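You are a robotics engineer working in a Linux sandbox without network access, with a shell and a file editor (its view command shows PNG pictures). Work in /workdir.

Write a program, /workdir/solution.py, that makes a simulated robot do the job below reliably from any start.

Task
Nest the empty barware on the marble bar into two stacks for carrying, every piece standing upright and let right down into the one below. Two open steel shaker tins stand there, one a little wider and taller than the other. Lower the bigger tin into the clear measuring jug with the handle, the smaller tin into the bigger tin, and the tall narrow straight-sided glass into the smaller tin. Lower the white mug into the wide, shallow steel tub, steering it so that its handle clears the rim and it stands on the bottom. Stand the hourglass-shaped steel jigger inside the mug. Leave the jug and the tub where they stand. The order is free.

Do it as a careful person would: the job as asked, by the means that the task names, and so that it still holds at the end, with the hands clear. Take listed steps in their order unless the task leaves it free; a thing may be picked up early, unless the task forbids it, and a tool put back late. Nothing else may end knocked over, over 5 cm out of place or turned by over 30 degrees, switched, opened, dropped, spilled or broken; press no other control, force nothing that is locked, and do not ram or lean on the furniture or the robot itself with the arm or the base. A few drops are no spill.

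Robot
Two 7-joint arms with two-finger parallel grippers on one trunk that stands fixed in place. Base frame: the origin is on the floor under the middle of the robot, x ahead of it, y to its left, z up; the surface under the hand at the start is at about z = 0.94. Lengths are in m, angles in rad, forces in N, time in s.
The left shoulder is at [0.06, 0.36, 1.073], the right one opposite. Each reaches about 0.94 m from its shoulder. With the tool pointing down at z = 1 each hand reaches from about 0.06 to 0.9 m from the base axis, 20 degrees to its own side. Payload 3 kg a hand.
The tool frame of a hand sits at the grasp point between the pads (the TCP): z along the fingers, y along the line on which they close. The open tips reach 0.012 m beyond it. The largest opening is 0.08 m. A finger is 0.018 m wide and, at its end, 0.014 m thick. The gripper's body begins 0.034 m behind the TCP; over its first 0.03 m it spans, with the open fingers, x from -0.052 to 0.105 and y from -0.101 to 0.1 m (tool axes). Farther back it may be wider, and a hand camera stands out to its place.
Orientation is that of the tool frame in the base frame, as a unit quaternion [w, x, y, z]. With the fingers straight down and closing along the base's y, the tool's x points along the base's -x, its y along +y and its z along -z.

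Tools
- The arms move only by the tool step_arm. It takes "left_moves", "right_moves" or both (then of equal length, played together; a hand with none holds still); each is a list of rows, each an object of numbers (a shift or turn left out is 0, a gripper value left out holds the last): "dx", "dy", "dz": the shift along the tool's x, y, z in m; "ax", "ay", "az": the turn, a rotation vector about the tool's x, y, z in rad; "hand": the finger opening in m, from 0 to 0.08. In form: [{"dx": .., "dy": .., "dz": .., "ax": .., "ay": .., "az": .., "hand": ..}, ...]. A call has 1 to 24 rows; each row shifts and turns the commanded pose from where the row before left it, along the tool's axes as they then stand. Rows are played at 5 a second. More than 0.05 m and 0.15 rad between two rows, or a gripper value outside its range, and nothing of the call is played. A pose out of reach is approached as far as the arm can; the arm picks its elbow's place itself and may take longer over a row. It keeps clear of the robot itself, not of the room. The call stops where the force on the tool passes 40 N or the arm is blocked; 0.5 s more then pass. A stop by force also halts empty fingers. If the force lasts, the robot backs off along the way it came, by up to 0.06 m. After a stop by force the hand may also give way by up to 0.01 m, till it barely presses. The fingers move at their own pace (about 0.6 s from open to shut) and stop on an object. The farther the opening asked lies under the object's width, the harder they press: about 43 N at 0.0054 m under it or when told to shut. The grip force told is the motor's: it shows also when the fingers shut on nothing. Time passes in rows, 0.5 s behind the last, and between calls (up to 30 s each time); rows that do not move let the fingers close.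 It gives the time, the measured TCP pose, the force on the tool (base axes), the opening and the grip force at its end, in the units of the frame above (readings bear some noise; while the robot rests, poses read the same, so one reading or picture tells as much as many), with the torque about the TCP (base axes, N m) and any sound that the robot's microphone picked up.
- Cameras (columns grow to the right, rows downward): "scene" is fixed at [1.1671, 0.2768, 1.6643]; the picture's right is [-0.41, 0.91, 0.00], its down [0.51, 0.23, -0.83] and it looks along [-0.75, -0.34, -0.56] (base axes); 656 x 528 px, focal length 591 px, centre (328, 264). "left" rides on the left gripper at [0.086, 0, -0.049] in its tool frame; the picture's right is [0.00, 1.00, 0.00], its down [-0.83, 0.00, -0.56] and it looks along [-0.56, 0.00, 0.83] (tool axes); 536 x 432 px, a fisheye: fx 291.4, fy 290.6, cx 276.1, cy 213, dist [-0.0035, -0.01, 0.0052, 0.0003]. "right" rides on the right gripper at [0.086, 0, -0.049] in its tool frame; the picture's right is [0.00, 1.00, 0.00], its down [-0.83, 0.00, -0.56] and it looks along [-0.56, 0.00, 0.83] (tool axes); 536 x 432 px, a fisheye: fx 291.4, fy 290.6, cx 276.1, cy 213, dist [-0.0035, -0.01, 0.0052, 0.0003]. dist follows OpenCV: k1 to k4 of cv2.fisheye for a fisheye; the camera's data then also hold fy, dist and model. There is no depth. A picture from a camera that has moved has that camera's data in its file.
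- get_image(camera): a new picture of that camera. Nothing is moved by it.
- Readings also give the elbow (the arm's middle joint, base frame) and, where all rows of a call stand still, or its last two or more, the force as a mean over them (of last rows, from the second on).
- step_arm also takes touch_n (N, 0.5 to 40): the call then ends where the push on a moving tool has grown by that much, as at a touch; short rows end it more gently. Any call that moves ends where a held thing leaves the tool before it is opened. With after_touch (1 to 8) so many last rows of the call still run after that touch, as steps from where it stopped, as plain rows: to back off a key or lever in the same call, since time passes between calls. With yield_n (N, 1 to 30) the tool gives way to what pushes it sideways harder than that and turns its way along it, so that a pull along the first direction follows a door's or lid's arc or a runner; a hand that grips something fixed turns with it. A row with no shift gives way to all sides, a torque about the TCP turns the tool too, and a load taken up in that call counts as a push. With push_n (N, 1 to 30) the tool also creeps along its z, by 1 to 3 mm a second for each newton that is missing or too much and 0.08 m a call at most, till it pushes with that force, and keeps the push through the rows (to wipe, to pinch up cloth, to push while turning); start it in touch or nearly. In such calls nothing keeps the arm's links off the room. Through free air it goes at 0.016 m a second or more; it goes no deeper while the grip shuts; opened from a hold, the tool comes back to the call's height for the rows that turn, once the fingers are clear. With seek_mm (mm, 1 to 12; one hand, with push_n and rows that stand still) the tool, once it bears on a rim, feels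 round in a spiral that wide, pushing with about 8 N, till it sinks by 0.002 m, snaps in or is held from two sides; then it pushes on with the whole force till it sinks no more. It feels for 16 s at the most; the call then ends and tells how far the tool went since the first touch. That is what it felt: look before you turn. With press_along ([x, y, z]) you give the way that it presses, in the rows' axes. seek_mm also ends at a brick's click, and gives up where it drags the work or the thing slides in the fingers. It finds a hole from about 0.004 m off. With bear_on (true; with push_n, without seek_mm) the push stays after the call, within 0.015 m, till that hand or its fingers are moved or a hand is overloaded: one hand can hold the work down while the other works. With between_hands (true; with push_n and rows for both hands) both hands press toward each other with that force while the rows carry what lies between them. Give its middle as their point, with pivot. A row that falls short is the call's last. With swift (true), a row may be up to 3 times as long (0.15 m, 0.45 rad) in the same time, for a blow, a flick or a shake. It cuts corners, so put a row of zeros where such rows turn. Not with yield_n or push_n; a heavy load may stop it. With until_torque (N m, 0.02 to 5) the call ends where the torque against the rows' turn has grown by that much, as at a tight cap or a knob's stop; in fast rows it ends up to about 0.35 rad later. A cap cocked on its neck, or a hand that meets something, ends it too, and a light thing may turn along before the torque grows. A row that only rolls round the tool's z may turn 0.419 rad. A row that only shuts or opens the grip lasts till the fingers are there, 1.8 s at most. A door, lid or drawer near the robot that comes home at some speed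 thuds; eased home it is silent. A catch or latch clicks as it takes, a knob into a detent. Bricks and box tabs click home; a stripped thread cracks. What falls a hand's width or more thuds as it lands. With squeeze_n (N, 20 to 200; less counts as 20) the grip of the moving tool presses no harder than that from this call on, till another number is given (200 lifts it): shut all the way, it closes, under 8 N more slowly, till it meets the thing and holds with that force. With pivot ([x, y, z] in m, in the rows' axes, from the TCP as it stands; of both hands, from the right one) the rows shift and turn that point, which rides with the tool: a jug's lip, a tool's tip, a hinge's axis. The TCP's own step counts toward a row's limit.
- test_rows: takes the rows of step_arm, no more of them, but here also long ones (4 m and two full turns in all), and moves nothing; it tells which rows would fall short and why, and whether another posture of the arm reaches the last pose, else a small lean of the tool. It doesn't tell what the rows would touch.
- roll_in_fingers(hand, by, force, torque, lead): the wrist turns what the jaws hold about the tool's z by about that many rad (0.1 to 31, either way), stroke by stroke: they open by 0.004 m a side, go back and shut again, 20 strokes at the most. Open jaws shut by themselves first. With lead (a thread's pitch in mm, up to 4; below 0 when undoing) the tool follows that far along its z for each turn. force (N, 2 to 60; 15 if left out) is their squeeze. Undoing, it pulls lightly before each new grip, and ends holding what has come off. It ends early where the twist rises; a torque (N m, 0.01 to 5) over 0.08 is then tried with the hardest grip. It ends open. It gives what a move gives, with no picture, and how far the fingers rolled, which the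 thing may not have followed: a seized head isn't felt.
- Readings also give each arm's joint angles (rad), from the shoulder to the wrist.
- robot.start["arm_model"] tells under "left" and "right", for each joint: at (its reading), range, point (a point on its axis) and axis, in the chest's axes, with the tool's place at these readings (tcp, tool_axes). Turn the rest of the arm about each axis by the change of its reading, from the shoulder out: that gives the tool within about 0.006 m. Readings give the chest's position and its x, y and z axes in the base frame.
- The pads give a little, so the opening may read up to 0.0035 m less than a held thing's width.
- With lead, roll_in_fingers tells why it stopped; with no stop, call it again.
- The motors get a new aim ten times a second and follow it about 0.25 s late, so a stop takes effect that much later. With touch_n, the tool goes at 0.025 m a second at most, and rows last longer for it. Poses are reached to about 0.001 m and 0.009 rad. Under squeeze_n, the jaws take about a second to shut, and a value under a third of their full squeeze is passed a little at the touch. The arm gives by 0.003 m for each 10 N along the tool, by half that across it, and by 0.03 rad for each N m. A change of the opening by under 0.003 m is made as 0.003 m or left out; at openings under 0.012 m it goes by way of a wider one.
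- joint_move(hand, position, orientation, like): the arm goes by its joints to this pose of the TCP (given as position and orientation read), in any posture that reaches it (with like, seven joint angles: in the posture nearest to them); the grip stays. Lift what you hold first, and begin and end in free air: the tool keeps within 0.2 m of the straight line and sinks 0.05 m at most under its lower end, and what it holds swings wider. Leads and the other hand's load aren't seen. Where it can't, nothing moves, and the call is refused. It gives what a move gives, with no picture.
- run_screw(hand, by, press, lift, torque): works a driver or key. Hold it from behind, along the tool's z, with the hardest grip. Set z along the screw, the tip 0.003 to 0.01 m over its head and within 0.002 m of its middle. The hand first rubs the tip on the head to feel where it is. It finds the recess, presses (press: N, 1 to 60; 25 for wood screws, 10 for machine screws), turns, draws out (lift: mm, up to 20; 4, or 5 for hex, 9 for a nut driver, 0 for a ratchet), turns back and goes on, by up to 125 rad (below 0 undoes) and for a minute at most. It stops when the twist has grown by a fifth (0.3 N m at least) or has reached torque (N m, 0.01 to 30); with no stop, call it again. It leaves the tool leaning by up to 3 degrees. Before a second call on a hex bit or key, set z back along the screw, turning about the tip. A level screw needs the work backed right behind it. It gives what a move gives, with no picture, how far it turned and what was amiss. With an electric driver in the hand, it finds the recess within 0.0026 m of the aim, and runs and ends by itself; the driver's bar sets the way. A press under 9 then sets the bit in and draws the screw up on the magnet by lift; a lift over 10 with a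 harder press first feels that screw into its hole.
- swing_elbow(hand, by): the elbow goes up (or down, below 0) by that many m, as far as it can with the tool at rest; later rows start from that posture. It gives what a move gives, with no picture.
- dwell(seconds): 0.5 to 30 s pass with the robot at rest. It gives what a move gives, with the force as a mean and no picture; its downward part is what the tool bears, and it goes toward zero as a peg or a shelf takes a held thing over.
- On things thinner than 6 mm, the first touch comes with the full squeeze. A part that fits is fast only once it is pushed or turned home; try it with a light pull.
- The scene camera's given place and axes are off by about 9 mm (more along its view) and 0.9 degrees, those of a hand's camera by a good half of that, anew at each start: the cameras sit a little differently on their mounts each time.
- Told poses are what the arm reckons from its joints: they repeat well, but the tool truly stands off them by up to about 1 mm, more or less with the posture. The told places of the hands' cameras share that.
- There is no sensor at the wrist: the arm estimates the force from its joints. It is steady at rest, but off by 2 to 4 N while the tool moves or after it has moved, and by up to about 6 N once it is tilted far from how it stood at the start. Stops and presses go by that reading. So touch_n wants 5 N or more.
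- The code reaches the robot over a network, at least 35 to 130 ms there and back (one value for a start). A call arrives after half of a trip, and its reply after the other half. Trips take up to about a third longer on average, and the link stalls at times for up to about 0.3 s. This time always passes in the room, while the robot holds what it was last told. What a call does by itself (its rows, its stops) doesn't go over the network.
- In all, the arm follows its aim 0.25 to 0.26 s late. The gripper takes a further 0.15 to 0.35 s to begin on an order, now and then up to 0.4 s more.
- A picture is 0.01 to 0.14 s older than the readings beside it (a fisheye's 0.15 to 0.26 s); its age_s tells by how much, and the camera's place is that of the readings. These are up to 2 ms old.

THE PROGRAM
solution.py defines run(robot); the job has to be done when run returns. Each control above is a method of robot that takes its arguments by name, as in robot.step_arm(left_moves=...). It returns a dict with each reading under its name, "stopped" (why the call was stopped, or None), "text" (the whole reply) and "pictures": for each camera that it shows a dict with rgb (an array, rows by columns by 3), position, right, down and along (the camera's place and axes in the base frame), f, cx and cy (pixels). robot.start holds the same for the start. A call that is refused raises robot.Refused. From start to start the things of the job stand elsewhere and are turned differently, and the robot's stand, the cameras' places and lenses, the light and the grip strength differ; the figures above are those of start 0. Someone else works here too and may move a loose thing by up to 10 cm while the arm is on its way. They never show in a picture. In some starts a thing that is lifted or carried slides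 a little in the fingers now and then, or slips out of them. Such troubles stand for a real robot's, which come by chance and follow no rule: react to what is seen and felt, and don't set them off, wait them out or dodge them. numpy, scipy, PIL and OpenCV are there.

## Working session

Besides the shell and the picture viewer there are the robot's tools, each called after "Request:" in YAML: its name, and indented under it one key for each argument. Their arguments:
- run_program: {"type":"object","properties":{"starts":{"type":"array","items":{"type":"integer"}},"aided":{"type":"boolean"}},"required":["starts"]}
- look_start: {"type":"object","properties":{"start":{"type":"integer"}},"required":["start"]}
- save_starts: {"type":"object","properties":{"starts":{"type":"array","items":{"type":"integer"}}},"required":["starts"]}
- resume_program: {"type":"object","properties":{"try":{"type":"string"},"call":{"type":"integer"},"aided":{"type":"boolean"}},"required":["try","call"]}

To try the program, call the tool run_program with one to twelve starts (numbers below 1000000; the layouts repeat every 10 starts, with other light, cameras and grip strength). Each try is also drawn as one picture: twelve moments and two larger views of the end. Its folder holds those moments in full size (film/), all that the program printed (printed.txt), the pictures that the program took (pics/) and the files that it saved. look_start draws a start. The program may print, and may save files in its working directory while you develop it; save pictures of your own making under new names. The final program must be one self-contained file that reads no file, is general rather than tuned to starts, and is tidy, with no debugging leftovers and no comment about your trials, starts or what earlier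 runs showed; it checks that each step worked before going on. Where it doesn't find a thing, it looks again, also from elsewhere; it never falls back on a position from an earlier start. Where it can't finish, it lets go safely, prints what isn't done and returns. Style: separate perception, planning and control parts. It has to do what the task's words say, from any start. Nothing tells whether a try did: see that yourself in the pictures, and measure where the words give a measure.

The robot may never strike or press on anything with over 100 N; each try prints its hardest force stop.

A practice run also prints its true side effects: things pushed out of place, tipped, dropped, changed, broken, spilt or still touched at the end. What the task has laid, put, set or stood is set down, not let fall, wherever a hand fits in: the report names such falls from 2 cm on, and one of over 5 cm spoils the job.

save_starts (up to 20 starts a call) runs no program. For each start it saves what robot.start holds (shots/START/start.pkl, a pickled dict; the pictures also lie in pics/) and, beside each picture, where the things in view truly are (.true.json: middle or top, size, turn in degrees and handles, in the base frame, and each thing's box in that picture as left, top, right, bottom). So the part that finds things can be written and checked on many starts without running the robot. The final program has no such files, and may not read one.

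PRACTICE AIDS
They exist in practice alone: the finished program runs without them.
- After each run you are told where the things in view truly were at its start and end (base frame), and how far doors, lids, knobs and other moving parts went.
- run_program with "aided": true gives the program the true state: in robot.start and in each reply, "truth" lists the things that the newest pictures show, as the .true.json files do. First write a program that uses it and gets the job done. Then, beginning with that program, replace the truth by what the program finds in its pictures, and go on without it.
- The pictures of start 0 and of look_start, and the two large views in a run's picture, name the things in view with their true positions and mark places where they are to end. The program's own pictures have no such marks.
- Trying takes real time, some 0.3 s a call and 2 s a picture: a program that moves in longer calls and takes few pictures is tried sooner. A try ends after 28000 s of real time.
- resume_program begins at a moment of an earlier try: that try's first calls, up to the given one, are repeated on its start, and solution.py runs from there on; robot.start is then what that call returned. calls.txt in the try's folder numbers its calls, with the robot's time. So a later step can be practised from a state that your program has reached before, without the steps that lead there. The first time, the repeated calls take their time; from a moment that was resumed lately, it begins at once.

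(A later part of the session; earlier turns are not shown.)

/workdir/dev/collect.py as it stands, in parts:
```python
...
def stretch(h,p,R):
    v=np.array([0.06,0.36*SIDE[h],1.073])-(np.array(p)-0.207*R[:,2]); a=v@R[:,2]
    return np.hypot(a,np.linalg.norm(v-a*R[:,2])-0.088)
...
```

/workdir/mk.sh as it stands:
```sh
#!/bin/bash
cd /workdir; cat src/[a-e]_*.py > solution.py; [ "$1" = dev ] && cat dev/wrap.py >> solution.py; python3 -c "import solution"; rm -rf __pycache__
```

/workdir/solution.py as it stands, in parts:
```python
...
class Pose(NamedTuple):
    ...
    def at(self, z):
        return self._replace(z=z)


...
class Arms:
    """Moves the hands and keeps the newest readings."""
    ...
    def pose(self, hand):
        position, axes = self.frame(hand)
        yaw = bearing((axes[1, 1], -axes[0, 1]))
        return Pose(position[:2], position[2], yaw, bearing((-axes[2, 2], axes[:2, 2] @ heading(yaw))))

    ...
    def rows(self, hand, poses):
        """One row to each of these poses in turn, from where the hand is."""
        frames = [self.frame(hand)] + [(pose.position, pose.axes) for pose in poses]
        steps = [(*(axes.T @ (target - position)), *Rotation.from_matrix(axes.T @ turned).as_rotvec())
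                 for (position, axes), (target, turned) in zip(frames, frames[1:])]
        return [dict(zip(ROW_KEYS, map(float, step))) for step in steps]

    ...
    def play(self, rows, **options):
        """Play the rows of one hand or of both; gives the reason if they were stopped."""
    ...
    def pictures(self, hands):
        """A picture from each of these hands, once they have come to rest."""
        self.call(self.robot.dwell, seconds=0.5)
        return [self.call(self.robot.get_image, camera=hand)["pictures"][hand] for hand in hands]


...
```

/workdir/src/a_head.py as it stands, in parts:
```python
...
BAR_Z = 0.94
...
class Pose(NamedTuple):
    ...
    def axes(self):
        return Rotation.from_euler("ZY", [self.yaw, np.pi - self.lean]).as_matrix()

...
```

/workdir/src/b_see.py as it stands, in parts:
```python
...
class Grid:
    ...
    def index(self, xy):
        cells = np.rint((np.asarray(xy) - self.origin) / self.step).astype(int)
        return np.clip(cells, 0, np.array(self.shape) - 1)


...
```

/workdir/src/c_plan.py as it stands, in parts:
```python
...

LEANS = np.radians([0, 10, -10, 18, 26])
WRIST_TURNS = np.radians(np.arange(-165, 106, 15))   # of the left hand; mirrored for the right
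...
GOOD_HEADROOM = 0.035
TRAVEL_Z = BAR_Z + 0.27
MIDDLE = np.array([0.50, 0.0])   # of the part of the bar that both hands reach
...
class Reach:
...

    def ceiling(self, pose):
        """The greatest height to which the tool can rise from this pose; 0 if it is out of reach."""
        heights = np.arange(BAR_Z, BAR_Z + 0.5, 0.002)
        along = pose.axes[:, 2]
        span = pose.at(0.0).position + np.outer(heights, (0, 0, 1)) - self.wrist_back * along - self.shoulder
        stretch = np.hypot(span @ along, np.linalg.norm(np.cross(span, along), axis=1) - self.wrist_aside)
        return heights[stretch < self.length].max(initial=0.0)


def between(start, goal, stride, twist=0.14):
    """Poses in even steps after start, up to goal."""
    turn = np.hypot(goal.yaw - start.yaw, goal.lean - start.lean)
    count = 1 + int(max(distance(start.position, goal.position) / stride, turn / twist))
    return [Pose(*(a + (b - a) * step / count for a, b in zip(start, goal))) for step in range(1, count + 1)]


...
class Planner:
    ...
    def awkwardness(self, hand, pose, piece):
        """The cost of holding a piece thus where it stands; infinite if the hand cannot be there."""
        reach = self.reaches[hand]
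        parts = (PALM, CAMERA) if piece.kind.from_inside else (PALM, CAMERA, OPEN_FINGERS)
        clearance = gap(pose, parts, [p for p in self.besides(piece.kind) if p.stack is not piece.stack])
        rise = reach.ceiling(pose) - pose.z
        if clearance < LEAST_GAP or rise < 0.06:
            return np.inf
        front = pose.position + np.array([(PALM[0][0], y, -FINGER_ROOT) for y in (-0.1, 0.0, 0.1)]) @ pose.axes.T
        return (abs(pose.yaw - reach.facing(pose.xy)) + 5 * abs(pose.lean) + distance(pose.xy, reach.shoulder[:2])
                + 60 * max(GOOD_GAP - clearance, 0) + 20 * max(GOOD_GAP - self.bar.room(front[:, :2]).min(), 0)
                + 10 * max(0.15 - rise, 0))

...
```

View /workdir/runs/008_start3/film.png

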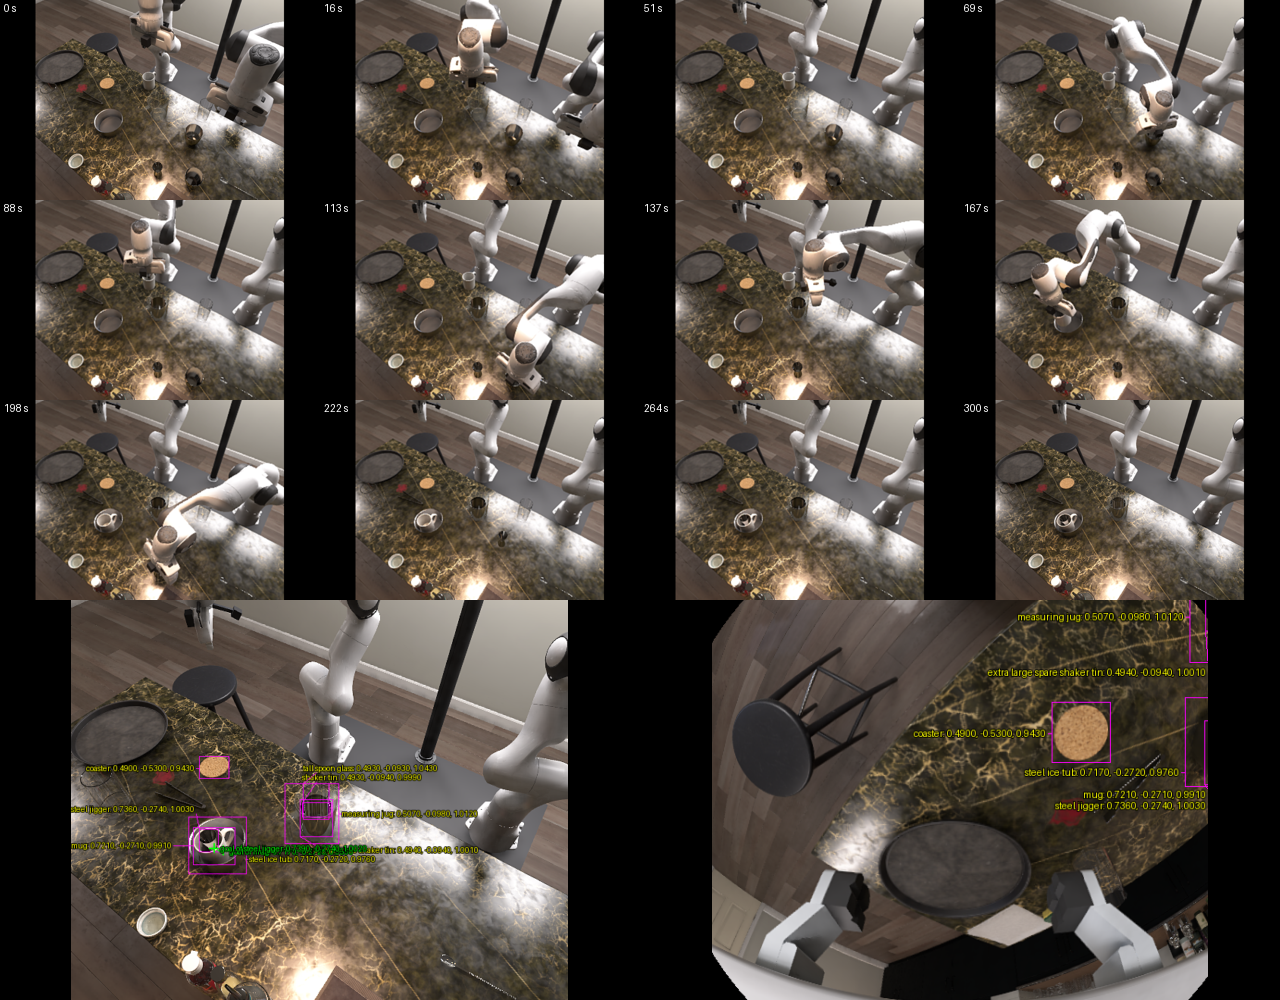

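Request:
run_program:
  starts: [30,32,34,35,36,37,38,39]
  aided: true

```text
start 30: the program ran to its end; ended at 252 s after 146 calls; force stops 0; side effects: none; picture: runs/009_start30/film.png
truly, at the start (base frame, m): extra large spare shaker tin middle [0.418, 0.056, 0.997], turned 62.0 degrees; measuring jug middle [0.378, -0.126, 1.012], turned -173.0 degrees; shaker tin middle [0.735, -0.045, 0.99], turned -38.0 degrees; tall spoon glass middle [0.363, 0.288, 1.015], turned 15.0 degrees; mug middle [0.416, -0.283, 0.987], turned 54.0 degrees; steel ice tub middle [0.638, -0.282, 0.976], turned 166.0 degrees; steel jigger middle [0.658, 0.1, 0.992], turned -35.0 degrees
truly, at the end (base frame, m): extra large spare shaker tin middle [0.394, -0.124, 1.001], turned 62.0 degrees; measuring jug middle [0.379, -0.126, 1.012], turned -173.0 degrees; shaker tin middle [0.394, -0.125, 0.999], turned -28.0 degrees; tall spoon glass middle [0.394, -0.125, 1.043], turned -26.0 degrees; mug middle [0.638, -0.284, 0.991], turned 53.0 degrees; steel ice tub middle [0.638, -0.282, 0.976], turned 166.0 degrees; steel jigger middle [0.626, -0.3, 1.003], turned -67.0 degrees; coaster middle [0.44, -0.58, 0.943], turned -78.0 degrees
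truly, parts that move: white flip lid turns from 0 (shut) to 165 (open) degrees: -0 at the start, -0 to -0 on the way, -0 at the end
Both stacks are nested.

start 32: the program ran to its end; ended at 243 s after 147 calls; force stops 0; side effects: none; picture: runs/009_start32/film.png
truly, at the start (base frame, m): extra large spare shaker tin middle [0.505, -0.014, 0.997], turned -160.0 degrees; measuring jug middle [0.351, 0.039, 1.012], turned -89.0 degrees; shaker tin middle [0.642, 0.289, 0.99], turned -106.0 degrees; tall spoon glass middle [0.47, 0.275, 1.015], turned -142.0 degrees; mug middle [0.399, -0.205, 0.987], turned 58.0 degrees; steel ice tub middle [0.623, -0.216, 0.976], turned -174.0 degrees; steel jigger middle [0.656, -0.078, 0.992], turned -97.0 degrees; steel pourer middle [0.977, 0.203, 1.257], turned -88.0 degrees
truly, at the end (base frame, m): extra large spare shaker tin middle [0.353, 0.054, 1.001], turned -134.0 degrees; measuring jug middle [0.351, 0.039, 1.012], turned -89.0 degrees; shaker tin middle [0.353, 0.055, 0.999], turned -161.0 degrees; tall spoon glass middle [0.353, 0.055, 1.043], turned -177.0 degrees; mug middle [0.621, -0.218, 0.991], turned 49.0 degrees; steel ice tub middle [0.623, -0.216, 0.976], turned -174.0 degrees; steel jigger middle [0.609, -0.233, 1.003], turned -110.0 degrees; coaster middle [0.49, -0.43, 0.943], turned -78.0 degrees
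truly, parts that move: white flip lid turns from 0 (shut) to 165 (open) degrees: -0 at the start, -0 to -0 on the way, -0 at the end
Both stacks are nested.

start 34: the program ran to its end; ended at 242 s after 149 calls; force stops 0; side effects: none; picture: runs/009_start34/film.png
truly, at the start (base frame, m): extra large spare shaker tin middle [0.309, 0.047, 0.997], turned -24.0 degrees; measuring jug middle [0.406, -0.193, 1.012], turned -96.0 degrees; shaker tin middle [0.685, -0.108, 0.99], turned 97.0 degrees; tall spoon glass middle [0.266, 0.211, 1.015], turned -148.0 degrees; mug middle [0.242, -0.288, 0.987], turned 19.0 degrees; steel ice tub middle [0.593, -0.278, 0.976], turned 1.0 degrees; steel jigger middle [0.577, -0.139, 0.992], turned -75.0 degrees; steel pourer middle [0.877, 0.103, 1.257], turned -88.0 degrees; steel screw cap middle [0.868, 0.008, 1.104], turned -90.0 degrees
truly, at the end (base frame, m): extra large spare shaker tin middle [0.407, -0.176, 1.001], turned -55.0 degrees; measuring jug middle [0.406, -0.193, 1.012], turned -96.0 degrees; shaker tin middle [0.407, -0.175, 0.999], turned 103.0 degrees; tall spoon glass middle [0.407, -0.175, 1.043], turned -170.0 degrees; mug middle [0.589, -0.278, 0.991], turned -9.0 degrees; steel ice tub middle [0.593, -0.278, 0.976], turned 1.0 degrees; steel jigger middle [0.569, -0.274, 1.003], turned -119.0 degrees; coaster middle [0.39, -0.53, 0.943], turned -78.0 degrees; bar spoon middle [0.514, 0.518, 0.945], turned -86.0 degrees; steel ice tongs middle [0.56, -0.522, 0.951], turned -82.0 degrees
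truly, parts that move: white flip lid turns from 0 (shut) to 165 (open) degrees: -0 at the start, -0 to -0 on the way, -0 at the end
Both stacks are nested.

start 35: the program ran to its end; ended at 246 s after 145 calls; force stops 0; side effects: none; picture: runs/009_start35/film.png
truly, at the start (base frame, m): extra large spare shaker tin middle [0.339, 0.169, 0.997], turned 157.0 degrees; measuring jug middle [0.401, -0.134, 1.012], turned -26.0 degrees; shaker tin middle [0.653, -0.02, 0.99], turned 86.0 degrees; tall spoon glass middle [0.388, 0.304, 1.015], turned -108.0 degrees; mug middle [0.424, -0.309, 0.987], turned 129.0 degrees; steel ice tub middle [0.675, -0.326, 0.976], turned 173.0 degrees; steel jigger middle [0.677, -0.133, 0.992], turned -84.0 degrees
truly, at the end (base frame, m): extra large spare shaker tin middle [0.386, -0.129, 1.001], turned 130.0 degrees; measuring jug middle [0.401, -0.134, 1.012], turned -26.0 degrees; shaker tin middle [0.386, -0.128, 0.999], turned 93.0 degrees; tall spoon glass middle [0.386, -0.128, 1.043], turned -154.0 degrees; mug middle [0.677, -0.328, 0.991], turned 127.0 degrees; steel ice tub middle [0.675, -0.326, 0.976], turned 173.0 degrees; steel jigger middle [0.685, -0.342, 1.003], turned -102.0 degrees; coaster middle [0.44, -0.68, 0.943], turned -78.0 degrees
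truly, parts that move: white flip lid turns from 0 (shut) to 165 (open) degrees: -0 at the start, -0 to -0 on the way, -0 at the end; kitchen scale tare button slides from 0 (shut) to 2 (open) mm: -0 at the start, -0 to -0 on the way, -0 at the end
Both stacks are nested.

start 36: the program ran to its end; ended at 237 s after 146 calls; force stops 0; side effects: none; picture: runs/009_start36/film.png
truly, at the start (base frame, m): extra large spare shaker tin middle [0.386, 0.397, 0.997], turned -121.0 degrees; measuring jug middle [0.306, 0.099, 1.012], turned 135.0 degrees; shaker tin middle [0.578, 0.243, 0.99], turned -107.0 degrees; tall spoon glass middle [0.401, 0.277, 1.015], turned -105.0 degrees; mug middle [0.284, -0.224, 0.987], turned -82.0 degrees; steel ice tub middle [0.642, -0.154, 0.976], turned 162.0 degrees; steel jigger middle [0.599, 0.036, 0.992], turned 175.0 degrees; steel pourer middle [0.877, 0.103, 1.257], turned -88.0 degrees; steel screw cap middle [0.868, 0.008, 1.104], turned -90.0 degrees; white flip lid middle [0.883, -0.047, 1.123], turned to -0.0 degrees (shut 0.0, open 165.0)
truly, at the end (base frame, m): extra large spare shaker tin middle [0.315, 0.088, 1.001], turned -97.0 degrees; measuring jug middle [0.306, 0.099, 1.012], turned 135.0 degrees; shaker tin middle [0.315, 0.088, 0.999], turned -131.0 degrees; tall spoon glass middle [0.315, 0.089, 1.043], turned -138.0 degrees; mug middle [0.642, -0.154, 0.991], turned -98.0 degrees; steel ice tub middle [0.642, -0.154, 0.976], turned 162.0 degrees; steel jigger middle [0.644, -0.138, 1.003], turned 160.0 degrees; coaster middle [0.39, -0.53, 0.943], turned -78.0 degrees; bar spoon middle [0.515, 0.518, 0.945], turned -86.0 degrees
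truly, parts that move: white flip lid turns from 0 (shut) to 165 (open) degrees: -0 at the start, -0 to -0 on the way, -0 at the end
Both stacks are nested.

start 37: the program ran to its end; ended at 247 s after 148 calls; force stops 0; side effects: none; picture: runs/009_start37/film.png
truly, at the start (base frame, m): extra large spare shaker tin middle [0.384, 0.38, 0.997], turned -103.0 degrees; measuring jug middle [0.463, -0.002, 1.012], turned 146.0 degrees; shaker tin middle [0.649, 0.074, 0.99], turned -2.0 degrees; tall spoon glass middle [0.365, 0.169, 1.015], turned -20.0 degrees; mug middle [0.395, -0.33, 0.987], turned 58.0 degrees; steel ice tub middle [0.78, -0.179, 0.976], turned 29.0 degrees; steel jigger middle [0.63, -0.055, 0.992], turned 78.0 degrees; steel ice tongs middle [0.66, -0.4, 0.951], turned -82.0 degrees
truly, at the end (base frame, m): extra large spare shaker tin middle [0.474, -0.011, 1.001], turned -147.0 degrees; measuring jug middle [0.463, -0.002, 1.012], turned 146.0 degrees; shaker tin middle [0.474, -0.012, 0.999], turned -19.0 degrees; tall spoon glass middle [0.474, -0.011, 1.043], turned -30.0 degrees; mug middle [0.781, -0.182, 0.991], turned 70.0 degrees; steel ice tub middle [0.78, -0.179, 0.976], turned 29.0 degrees; steel jigger middle [0.773, -0.201, 1.003], turned -58.0 degrees; coaster middle [0.49, -0.53, 0.943], turned -78.0 degrees
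truly, parts that move: white flip lid turns from 0 (shut) to 165 (open) degrees: -0 at the start, -0 to -0 on the way, -0 at the end; coaster drawer slides from 0 (shut) to 330 (open) mm: 0 at the start, 0 to 0 on the way, 0 at the end
Both stacks are nested.

start 38: the program ran to its end; ended at 254 s after 149 calls; force stops 0; side effects: none; picture: runs/009_start38/film.png
truly, at the start (base frame, m): extra large spare shaker tin middle [0.467, 0.323, 0.997], turned -26.0 degrees; measuring jug middle [0.377, -0.092, 1.012], turned 81.0 degrees; shaker tin middle [0.648, 0.223, 0.99], turned 61.0 degrees; tall spoon glass middle [0.343, 0.341, 1.015], turned -145.0 degrees; mug middle [0.431, -0.372, 0.987], turned 124.0 degrees; steel ice tub middle [0.628, -0.13, 0.976], turned 50.0 degrees; steel jigger middle [0.787, 0.103, 0.992], turned -150.0 degrees
truly, at the end (base frame, m): extra large spare shaker tin middle [0.375, -0.107, 1.001], turned -32.0 degrees; measuring jug middle [0.377, -0.092, 1.012], turned 81.0 degrees; shaker tin middle [0.376, -0.106, 0.999], turned 18.0 degrees; tall spoon glass middle [0.375, -0.106, 1.043], turned 163.0 degrees; mug middle [0.629, -0.13, 0.991], turned 150.0 degrees; steel ice tub middle [0.628, -0.13, 0.976], turned 50.0 degrees; steel jigger middle [0.646, -0.14, 1.003], turned -156.0 degrees; coaster middle [0.49, -0.53, 0.943], turned -78.0 degrees
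truly, parts that move: white flip lid turns from 0 (shut) to 165 (open) degrees: -0 at the start, -0 to -0 on the way, -0 at the end
Both stacks are nested.

start 39: the program ran to its end; ended at 324 s after 217 calls; force stops 0; side effects: jigger tipped; picture: runs/009_start39/film.png
truly, at the start (base frame, m): extra large spare shaker tin middle [0.484, 0.147, 0.997], turned 109.0 degrees; measuring jug middle [0.424, -0.214, 1.012], turned 64.0 degrees; shaker tin middle [0.66, -0.182, 0.99], turned 88.0 degrees; tall spoon glass middle [0.579, 0.361, 1.015], turned 68.0 degrees; mug middle [0.422, -0.415, 0.987], turned -130.0 degrees; steel ice tub middle [0.836, -0.419, 0.976], turned -37.0 degrees; steel jigger middle [0.786, 0.019, 0.992], turned 160.0 degrees; steel ice tongs middle [0.668, -0.485, 0.951], turned -82.0 degrees; coaster middle [0.54, -0.58, 0.943], turned -78.0 degrees
truly, at the end (base frame, m): extra large spare shaker tin middle [0.418, -0.227, 1.001], turned 79.0 degrees; measuring jug middle [0.424, -0.214, 1.012], turned 64.0 degrees; shaker tin middle [0.418, -0.226, 0.999], turned 93.0 degrees; tall spoon glass middle [0.418, -0.226, 1.043], turned 10.0 degrees; mug middle [0.837, -0.418, 0.991], turned -145.0 degrees; steel ice tub middle [0.836, -0.419, 0.976], turned -37.0 degrees; steel jigger middle [0.784, 0.058, 0.962], turned -176.0 degrees; coaster middle [0.54, -0.58, 0.943], turned -78.0 degrees
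truly, parts that move: white flip lid turns from 0 (shut) to 165 (open) degrees: -0 at the start, -0 to -0 on the way, -0 at the end; coaster drawer slides from 0 (shut) to 330 (open) mm: 0 at the start, 0 to 0 on the way, 0 at the end; linen drawer slides from 0 (shut) to 330 (open) mm: 0 at the start, 0 to 0 on the way, 0 at the end
jigger: stopped in row 9 (right hand): the held thing left the tool; the commanded pose is now the measured one; looking again
Not done: the jigger is not in the mug.
```

```bash
cd /workdir; for r in runs/009_*; do echo $r; grep -E 'RECOV|END|NONE|near0.130' $r/trace.txt | cut -c1-200; grep PUT $r/trace.txt | tr '\n' ';' | sed 's/PUT //g; s/ True//g; s/lean //g'; echo; done
```

```text
runs/009_start30
END real 516 sim 252 lowest elbow 1.240
big right 0 yaw 34 -> 35;small right 0 yaw 25 -> 35;mug right 0 yaw 10 -> 8;jigger right 0 yaw 38 -> 6;glass left 0 yaw -13 -> -55;
runs/009_start32
END real 549 sim 243 lowest elbow 1.337
big right 0 yaw 23 -> 55;small left 0 yaw -7 -> -46;mug right 0 yaw 23 -> 14;jigger right 0 yaw 25 -> 13;glass left 0 yaw -12 -> -46;
runs/009_start34
END real 511 sim 242 lowest elbow 1.088
big right 0 yaw 59 -> 28;small right 0 yaw 22 -> 28;mug right 0 yaw 37 -> 9;jigger right 0 yaw 53 -> 10;glass left 0 yaw -36 -> -57;
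runs/009_start35
END real 508 sim 246 lowest elbow 1.317
big right 0 yaw 62 -> 36;small right 0 yaw 30 -> 35;mug right 0 yaw 6 -> 3;jigger right 0 yaw 20 -> 2;glass left 0 yaw -10 -> -56;
runs/009_start36
END real 533 sim 237 lowest elbow 1.322
big left 0 yaw -69 -> -47;small left 0 yaw -13 -> -47;mug right 0 yaw 35 -> 19;jigger right 0 yaw 36 -> 21;glass left 0 yaw -14 -> -47;
runs/009_start37
END real 564 sim 247 lowest elbow 1.276
big left 0 yaw 4 -> -42;small left 0 yaw -26 -> -42;mug right 0 yaw 3 -> 14;jigger right 10 yaw 148 -> 13;glass left 0 yaw -32 -> -42;
runs/009_start38
END real 521 sim 254 lowest elbow 1.261
big left 0 yaw -50 -> -56;small left 0 yaw -13 -> -56;mug right 0 yaw -4 -> 22;jigger left 10 yaw -34 -> -40;glass left 0 yaw -4 -> -56;
runs/009_start39
RECOVER stopped in row 9 (right hand): the held thing left the tool; the commanded pose is now the measured one
   SEE near0.130 jigger views 2 pic 32 score 0.25/0.24 [ 0.8973 -0.1302] NONE err 219.7
   SEE bar jigger views 18 pic 50 score 0.21/0.21 [0.2051 0.3799] NONE err 662.4
   SEE near0.030N jigger views 18 pic 50 score 0.17/0.11 [ 0.8258 -0.414 ] NONE err 473.9
   SEE bar jigger views 18 pic 68 score 0.24/0.21 [0.8241 0.6514] NONE err 594.8
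   SEE near0.030N jigger views 18 pic 68 score 0.26/0.16 [ 0.8251 -0.4002] NONE err 460.0
END real 709 sim 324 lowest elbow 1.235
big right 0 yaw 50 -> 20;small right 0 yaw 17 -> 20;mug right 18 yaw 9 -> -4;jigger right 18 yaw 28 -> -3;glass left 0 yaw 0 -> -58;
```

```bash
cd /workdir; grep -B12 -A8 RECOVER runs/009_start39/trace.txt | sed 's/work.nest.//' | cut -c1-260; echo; for r in runs/00[89]_*; do echo $r $(grep 'put_down/lower' $r/trace.txt | sed 's/.*held \([a-z]*\) off/\1/; s/stopped.*/T/; s/tilt/t/' | tr -s ' ' | tr '\n' ';'); done; grep -E 'elb 1.[01]' runs/009_start34/trace.txt | cut -c1-170
```

```text
 165.4 r nest/put_down/inspect/travel 10 [0.6738, -0.4665, 1.2095] w 0.0183 F [-0.7, 0.4, -1.2] elb 1.37  
 168.3 r nest/put_down/inspect/travel 6 [0.6829, -0.3271, 1.2093] w 0.0183 F [-1.1, -0.4, 0.4] elb 1.36  
   SEE near0.015N mug views 2 pic 29 score 0.76/0.29 [ 0.8546 -0.4082] ok err 2.6
   HANDLE mug 216 true 215.0
 171.7 r pick_up/set_fingers 5 [0.6829, -0.328, 1.2095] w 0.0696 F [-0.9, -0.7, 0.6] elb 1.36  
 175.2 r pick_up/travel 14 [0.7874, 0.0208, 1.0782] w 0.0696 F [0.6, 0.6, -0.9] elb 1.24  
   SEE near0.030 jigger views 1 pic 30 score 0.31/0.15 [0.7884 0.0205] ok err 2.8
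 177.1 r pick_up/lower 1 [0.7883, 0.0207, 1.0784] w 0.0696 F [-1.1, -0.2, 0.4] elb 1.24  
 179.1 r pick_up/lower 5 [0.7892, 0.0198, 1.0424] w 0.0696 F [-1.1, -1.0, -0.6] elb 1.24  
 181.0 r pick_up/set_fingers 5 [0.7889, 0.0202, 1.0426] w 0.0439 F [-1.0, 0.6, -0.4] elb 1.24  
PUT jigger right lean 18 yaw 28 -> -3 True
 183.3 r put_down/travel 24 [0.7984, -0.0463, 1.1702] w 0.0257 F [-1.0, 0.9, -1.0] elb 1.25 held jigger off [-12.4 107.3] dz -143.2 tilt 82 stopped in row 9 (right hand): the held thing left the tool; the commanded pose is now the measured one
RECOVER stopped in row 9 (right hand): the held thing left the tool; the commanded pose is now the measured one
 185.7 r work/recover/let_go/set_fingers 5 [0.7984, -0.0462, 1.17] w 0.0701 F [-1.0, -0.3, -0.3] elb 1.25 held jigger off [-14.4 104.2] dz -157.0 tilt 89 
 187.9 r work/recover/inspect/travel 8 [0.6574, -0.1822, 1.2099] w 0.0701 F [1.2, -0.2, 1.3] elb 1.36  
 190.8 r work/recover/inspect/travel 6 [0.6024, -0.0527, 1.2099] w 0.0701 F [0.1, -0.9, 1.9] elb 1.36  
   SEE near0.130 jigger views 2 pic 32 score 0.25/0.24 [ 0.8973 -0.1302] NONE err 219.7
 196.4 r work/recover/survey/clear_for 19 [0.3005, -0.6203, 1.3027] w 0.0701 F [0.3, 1.5, 0.3] elb 1.37  
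   SEE bar tub views 18 pic 50 score 0.60/0.28 [ 0.8353 -0.4174] ok err 1.7
   SEE bar jug views 18 pic 50 score 0.55/0.17 [ 0.4187 -0.2265] ok err 1.6
   HANDLE jug 64 true 64.0

runs/008_start1 big [-0.3 1.3] dz 0.2 t 0 ;big [-0.6 2. ] dz 1.1 t 0 ;small [-0.4 2.3] dz 0.3 t 1 ;small [0. 1.5] dz 0.8 t 1 ;mug [-0.7 0.1] dz 1.3 t 0 ;mug [-0.4 -0.6] dz 0.5 t 0 T;jigger [-1.4 0.4] dz 0.1 t 1 ;jigger [-0.8 0.1] dz 0.4 t 1 T;glass [-1.6 1.6] dz 0.6 t 1 ;glass [-1.3 2.2] dz 1.0 t 0 T;
runs/008_start3 big [-1.1 0.4] dz 0.4 t 0 ;big [-0.5 0.1] dz 0.8 t 0 ;small [-1.4 0.6] dz 0.1 t 1 ;small [-1.2 0.1] dz -0.7 t 1 ;mug [0.6 0.8] dz 1.0 t 0 ;mug [0.2 1.3] dz 0.0 t 0 T;jigger [-2.3 -0.2] dz 1.2 t 1 ;jigger [-3.1 0.4] dz 0.5 t 1 T;jigger [-2.8 0.1] dz -0.7 t 0 ;jigger [-3.4 1. ] dz -0.5 t 1 T;glass [-2.2 1.8] dz 0.2 t 0 ;glass [-1.8 2.1] dz 0.9 t 0 T;
runs/009_start30 big [-0.8 0.3] dz -0.5 t 1 ;big [-0.2 -0.3] dz 0.4 t 0 T;small [-0.5 -0.3] dz 0.0 t 0 ;small [-0.8 -1.1] dz 0.7 t 0 ;mug [-0.6 -1.1] dz 0.0 t 1 ;mug [-0.2 -0.3] dz -0.2 t 0 T;jigger [-1.2 0.7] dz -0.7 t 0 ;jigger [-1.2 -0.1] dz -0.2 t 0 T;glass [-1. 0.3] dz 0.3 t 0 ;glass [-0.6 -0.8] dz 0.7 t 0 T;
runs/009_start32 big [-0.4 -0.6] dz 0.2 t 1 ;big [-0.9 -0.7] dz 0.1 t 1 T;small [-1.2 0.8] dz 0.5 t 0 ;small [-1.4 1.6] dz 0.6 t 0 ;mug [-0.7 -0.1] dz -0.1 t 1 ;mug [-0.2 -0.4] dz 0.0 t 0 T;jigger [-0.5 -1. ] dz 0.2 t 1 ;jigger [-1.3 -0.9] dz -0.0 t 1 T;glass [-0.8 0. ] dz 0.2 t 1 ;glass [-1.1 0.5] dz 0.4 t 0 T;
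runs/009_start34 big [-1.3 -1.6] dz 0.5 t 0 ;big [-1.7 -0.5] dz 0.6 t 0 T;small [ 0.2 -0.4] dz -0.1 t 1 ;small [-0.1 -0.7] dz 0.1 t 0 ;mug [-3.4 -0.6] dz -0.9 t 0 ;mug [-3. -0.5] dz -0.5 t 0 T;jigger [-3.1 -0.5] dz 0.5 t 0 ;jigger [-3. -0.8] dz 0.3 t 0 T;glass [-0.3 0. ] dz 0.3 t 0 ;glass [-1.5 0.7] dz 0.6 t 0 T;
runs/009_start35 big [-0.5 -0.5] dz 1.1 t 0 ;big [-0.8 -1.1] dz 0.9 t 0 T;small [-0.3 -1.2] dz -0.1 t 1 ;small [-0.2 -0.1] dz 0.2 t 0 ;mug [ 0.8 -1.3] dz 0.3 t 1 ;mug [ 1. -0.5] dz 0.6 t 0 T;jigger [-2.1 -0.8] dz 0.9 t 1 ;jigger [-2.4 -0.1] dz 0.1 t 0 T;glass [-0.3 -0.1] dz 0.2 t 1 ;glass [0. 0.2] dz -0.1 t 0 T;
runs/009_start36 big [-1.1 1.9] dz 0.3 t 0 ;big [-2.1 0.9] dz 0.2 t 1 T;small [-0.1 0.9] dz 0.3 t 1 ;small [-0.8 1.5] dz 0.7 t 0 ;mug [-0.7 0.5] dz 0.1 t 0 ;mug [-0.9 0.3] dz 0.1 t 0 T;jigger [-1.5 -0.3] dz 1.4 t 0 ;jigger [-2.4 -1.1] dz 0.9 t 0 ;glass [-2. 1.8] dz -0.2 t 1 ;glass [-1.4 1.2] dz 0.1 t 1 T;
runs/009_start37 big [-0.5 0.8] dz 1.3 t 1 ;big [-1.6 0.2] dz 0.5 t 1 T;small [-1. 1.9] dz 0.3 t 0 ;small [-1.8 1.2] dz 1.3 t 1 ;mug [-1.2 -1.9] dz 0.1 t 1 ;mug [-1.4 -0.4] dz 0.4 t 0 ;jigger [-3. -1.8] dz -0.3 t 1 ;jigger [-2.1 -1.9] dz -0.3 t 1 T;glass [-1.3 0.5] dz 0.7 t 1 ;glass [-1.2 1.3] dz 0.6 t 1 T;
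runs/009_start38 big [0.3 0.7] dz 0.9 t 0 ;big [-0.1 -0.7] dz 1.1 t 0 ;small [0.4 0. ] dz 1.3 t 0 ;small [-0.9 0.2] dz 1.5 t 1 ;mug [ 0.6 -0.5] dz -0.9 t 1 ;mug [0.1 0.8] dz 0.1 t 0 T;jigger [ 0.1 -0.6] dz -0.2 t 0 ;jigger [ 0.6 -0.4] dz -0.1 t 0 T;glass [-0.2 -0.2] dz -0.2 t 1 ;glass [0.2 0.3] dz -0.4 t 0 T;
runs/009_start39 big [-1.9 -1.1] dz 0.5 t 1 ;big [-1.5 -1.4] dz 0.4 t 0 T;small [-1.1 -1. ] dz 0.6 t 1 ;small [-1.1 -1.4] dz 0.2 t 1 ;mug [-2.7 0.7] dz 0.1 t 0 ;mug [-2.8 0.1] dz 0.2 t 0 ;glass [-1. 1.9] dz 0.1 t 0 ;glass [-1.2 0.9] dz 0.5 t 0 T;
 140.7 r work/nest/pick_up/lower 5 [0.2268, -0.2918, 1.0339] w 0.0182 F [-0.2, -1.5, -0.1] elb 1.09  
 147.2 r work/nest/pick_up/set_fingers 5 [0.2268, -0.2919, 1.0338] w 0.042 F [0.4, -1.4, -0.7] elb 1.09  
```

View /workdir/runs/009_start39/film.png

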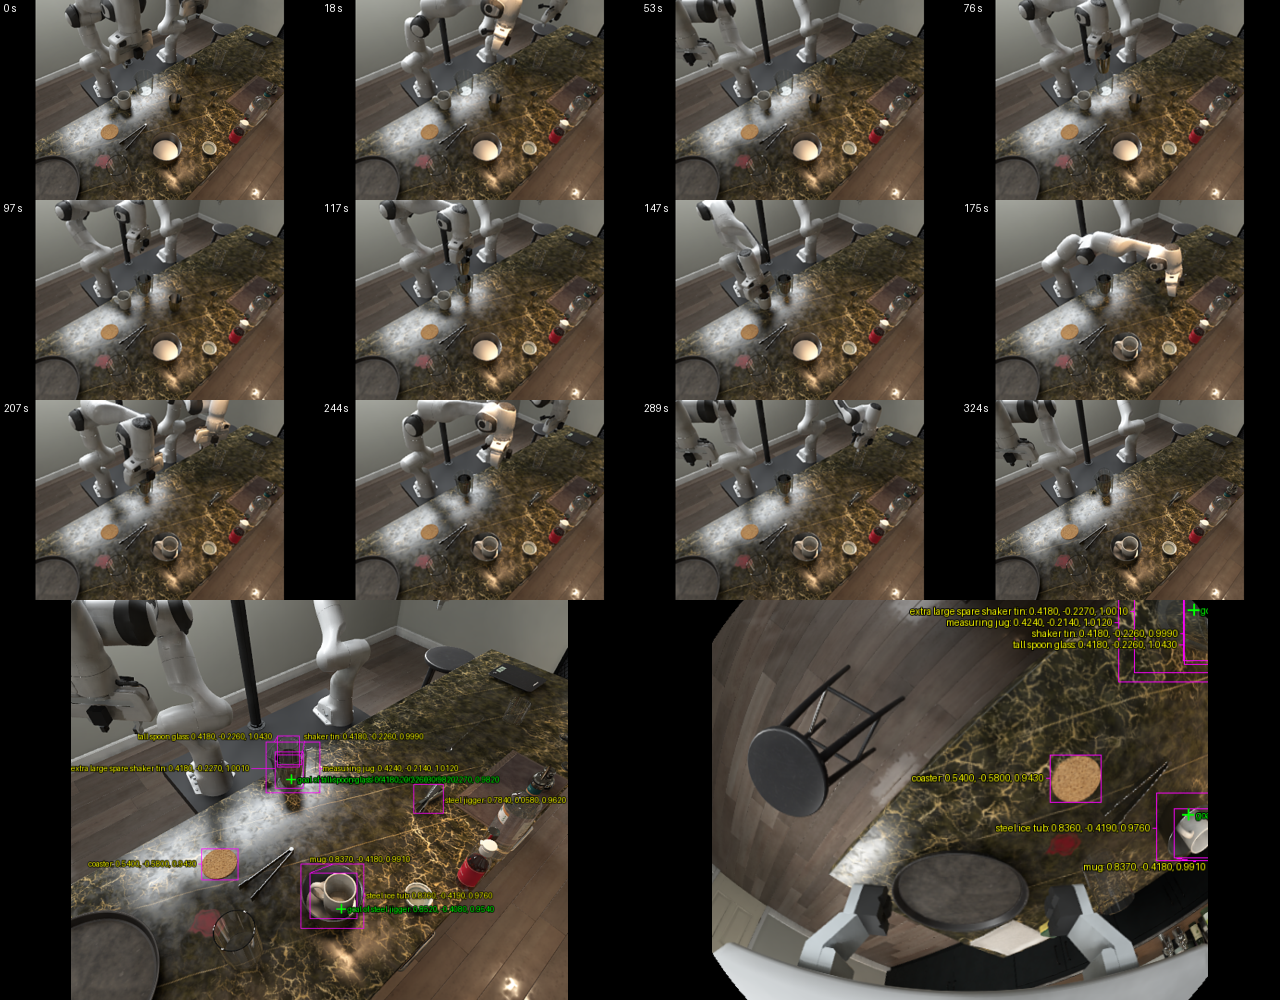

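```bash
cd /workdir; grep -nE ' 1(7[5-9]|8[0-5])\.' runs/009_start39/calls.txt | cut -c1-200; head -3 runs/009_start39/calls.txt | cut -c1-200
cat src/[a-d]_*.py > solution.py; cat >> solution.py <<'E'
def run(robot):
    A=Arms(robot); h='right'; p=A.pose(h)
    def show():
        t=[t for t in A.readings['truth'] if t['name']=='steel jigger'][0]; o=A.readings
        print(o['time_s'],o[h+'_position'],o[h+'_width'],o[h+'_grip_force'],t['centre'],t['tilt'],t['foot_top_z'])
    A.pictures([h]); show()
    for i in range(1,9):
        s=A.play({h:A.rows(h,[p.at(p.z+0.015*i)])}); show()
        if s: print(s)
E
```

```text
105:105 175.2 s step_arm
106:106 176.3 s dwell
107:107 176.3 s get_image
108:108 177.1 s step_arm
109:109 179.1 s step_arm
110:110 181.0 s step_arm
111:111 181.1 s test_rows
112:112 183.3 s step_arm
113:113 185.7 s step_arm
1 2.4 s step_arm
2 3.4 s dwell
3 3.5 s get_image
```

Request:
resume_program:
  try: "009_start39"
  call: 111
  aided: true

```text
start 39: the program ran to its end; ended at 188 s after 10 calls; force stops 0; side effects: jigger tipped; picture: runs/010_start39/film.png
truly, at the start (base frame, m): extra large spare shaker tin middle [0.484, 0.147, 0.997], turned 109.0 degrees; measuring jug middle [0.424, -0.214, 1.012], turned 64.0 degrees; shaker tin middle [0.66, -0.182, 0.99], turned 88.0 degrees; tall spoon glass middle [0.579, 0.361, 1.015], turned 68.0 degrees; mug middle [0.422, -0.415, 0.987], turned -130.0 degrees; steel ice tub middle [0.836, -0.419, 0.976], turned -37.0 degrees; steel jigger middle [0.786, 0.019, 0.992], turned 160.0 degrees; steel ice tongs middle [0.668, -0.485, 0.951], turned -82.0 degrees; coaster middle [0.54, -0.58, 0.943], turned -78.0 degrees
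truly, at the end (base frame, m): extra large spare shaker tin middle [0.418, -0.227, 1.001], turned 79.0 degrees; measuring jug middle [0.424, -0.214, 1.012], turned 64.0 degrees; shaker tin middle [0.418, -0.227, 0.999], turned 93.0 degrees; tall spoon glass middle [0.579, 0.361, 1.015], turned 68.0 degrees; mug middle [0.837, -0.418, 0.991], turned -145.0 degrees; steel ice tub middle [0.836, -0.419, 0.976], turned -37.0 degrees; steel jigger middle [0.741, 0.134, 0.97], turned -162.0 degrees; steel screw cap middle [1.018, -0.042, 1.104], turned -90.0 degrees; steel pourer middle [1.027, 0.053, 1.257], turned -88.0 degrees; gin bottle middle [1.027, 0.053, 1.087], turned -88.0 degrees; white flip lid middle [1.033, -0.097, 1.123], turned to -0.0 degrees (shut 0.0, open 165.0); lemon juice bottle middle [1.018, -0.042, 1.025], turned -90.0 degrees; grenadine bottle middle [1.034, -0.097, 1.03], turned -65.0 degrees; small white bowl middle [0.98, -0.242, 0.957], turned -90.0 degrees; bar mat middle [0.944, 0.325, 0.942], turned -90.0 degrees
truly, parts that move: white flip lid turns from 0 (shut) to 165 (open) degrees: -0 at the start, -0 to -0 on the way, -0 at the end; coaster drawer slides from 0 (shut) to 330 (open) mm: 0 at the start, 0 to 0 on the way, 0 at the end; linen drawer slides from 0 (shut) to 330 (open) mm: 0 at the start, 0 to 0 on the way, 0 at the end
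182.2 [0.7886, 0.0202, 1.0427] 0.0439 36.2 [0.786, 0.019, 0.992] 0 [0.94, 1.044]
183.0 [0.7888, 0.02, 1.0577] 0.0439 36.2 [0.786, 0.019, 1.007] 0 [0.955, 1.059]
183.7 [0.7884, 0.0203, 1.0734] 0.0439 36.3 [0.786, 0.019, 1.023] 0 [0.971, 1.075]
184.5 [0.7886, 0.0204, 1.0869] 0.0439 35.9 [0.786, 0.019, 1.036] 0 [0.984, 1.089]
185.4 [0.7883, 0.0201, 1.1032] 0.0439 35.6 [0.786, 0.019, 1.053] 0 [1.0, 1.105]
186.2 [0.7889, 0.0204, 1.118] 0.0438 34.8 [0.786, 0.022, 1.068] 4 [1.014, 1.122]
186.9 [0.7887, 0.0198, 1.133] 0.0438 35.1 [0.785, 0.021, 1.083] 4 [1.029, 1.137]
187.7 [0.788, 0.0208, 1.1468] 0.0451 0.1 [0.785, 0.021, 1.085] 2 [1.031, 1.138]
188.3 [0.7886, 0.0185, 1.1509] 0.0064 0.0 [0.741, 0.135, 0.977] 85 [0.94, 1.013]
stopped in row 1 (right hand): the held thing left the tool; the commanded pose is now the measured one
```

```bash
cd /workdir && python3 - <<'E'
p='src/c_plan.py'; s=open(p).read()
i=s.index('    def ceiling'); j=s.index('def between')
s=s[:i]+'''    def stretch(self, pose, rises=0.0):
        """From the shoulder to the wrist, with the tool at this pose or so far above it."""
        along = pose.axes[:, 2]
        span = pose.position + np.multiply.outer(rises, (0, 0, 1)) - self.wrist_back * along - self.shoulder
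        return np.hypot(span @ along, np.linalg.norm(np.cross(span, along), axis=-1) - self.wrist_aside)

    def ceiling(self, pose):
        """The greatest height at which the tool can stand thus; 0 if it is out of reach."""
        heights = np.arange(BAR_Z, BAR_Z + 0.5, 0.002)
        return heights[self.stretch(pose, heights - pose.z) < self.length].max(initial=0.0)


'''+s[j:]
s=s.replace("[0, 10, -10, 18, 26]","[0, 10, -10, 18, -18, 26]")
s=s.replace("+ 10 * max(0.15 - rise, 0))","+ 10 * max(0.15 - rise, 0) + 150 * max(CRAMPED - reach.stretch(pose), 0))")
s=s.replace("TRAVEL_Z = BAR","CRAMPED = 0.215                  # from the shoulder to the wrist, where the elbow is folded shut\nTRAVEL_Z = BAR")
open(p,'w').write(s)
E
./mk.sh dev; cp -r src old/src_v1
```

```text
(no output)
```

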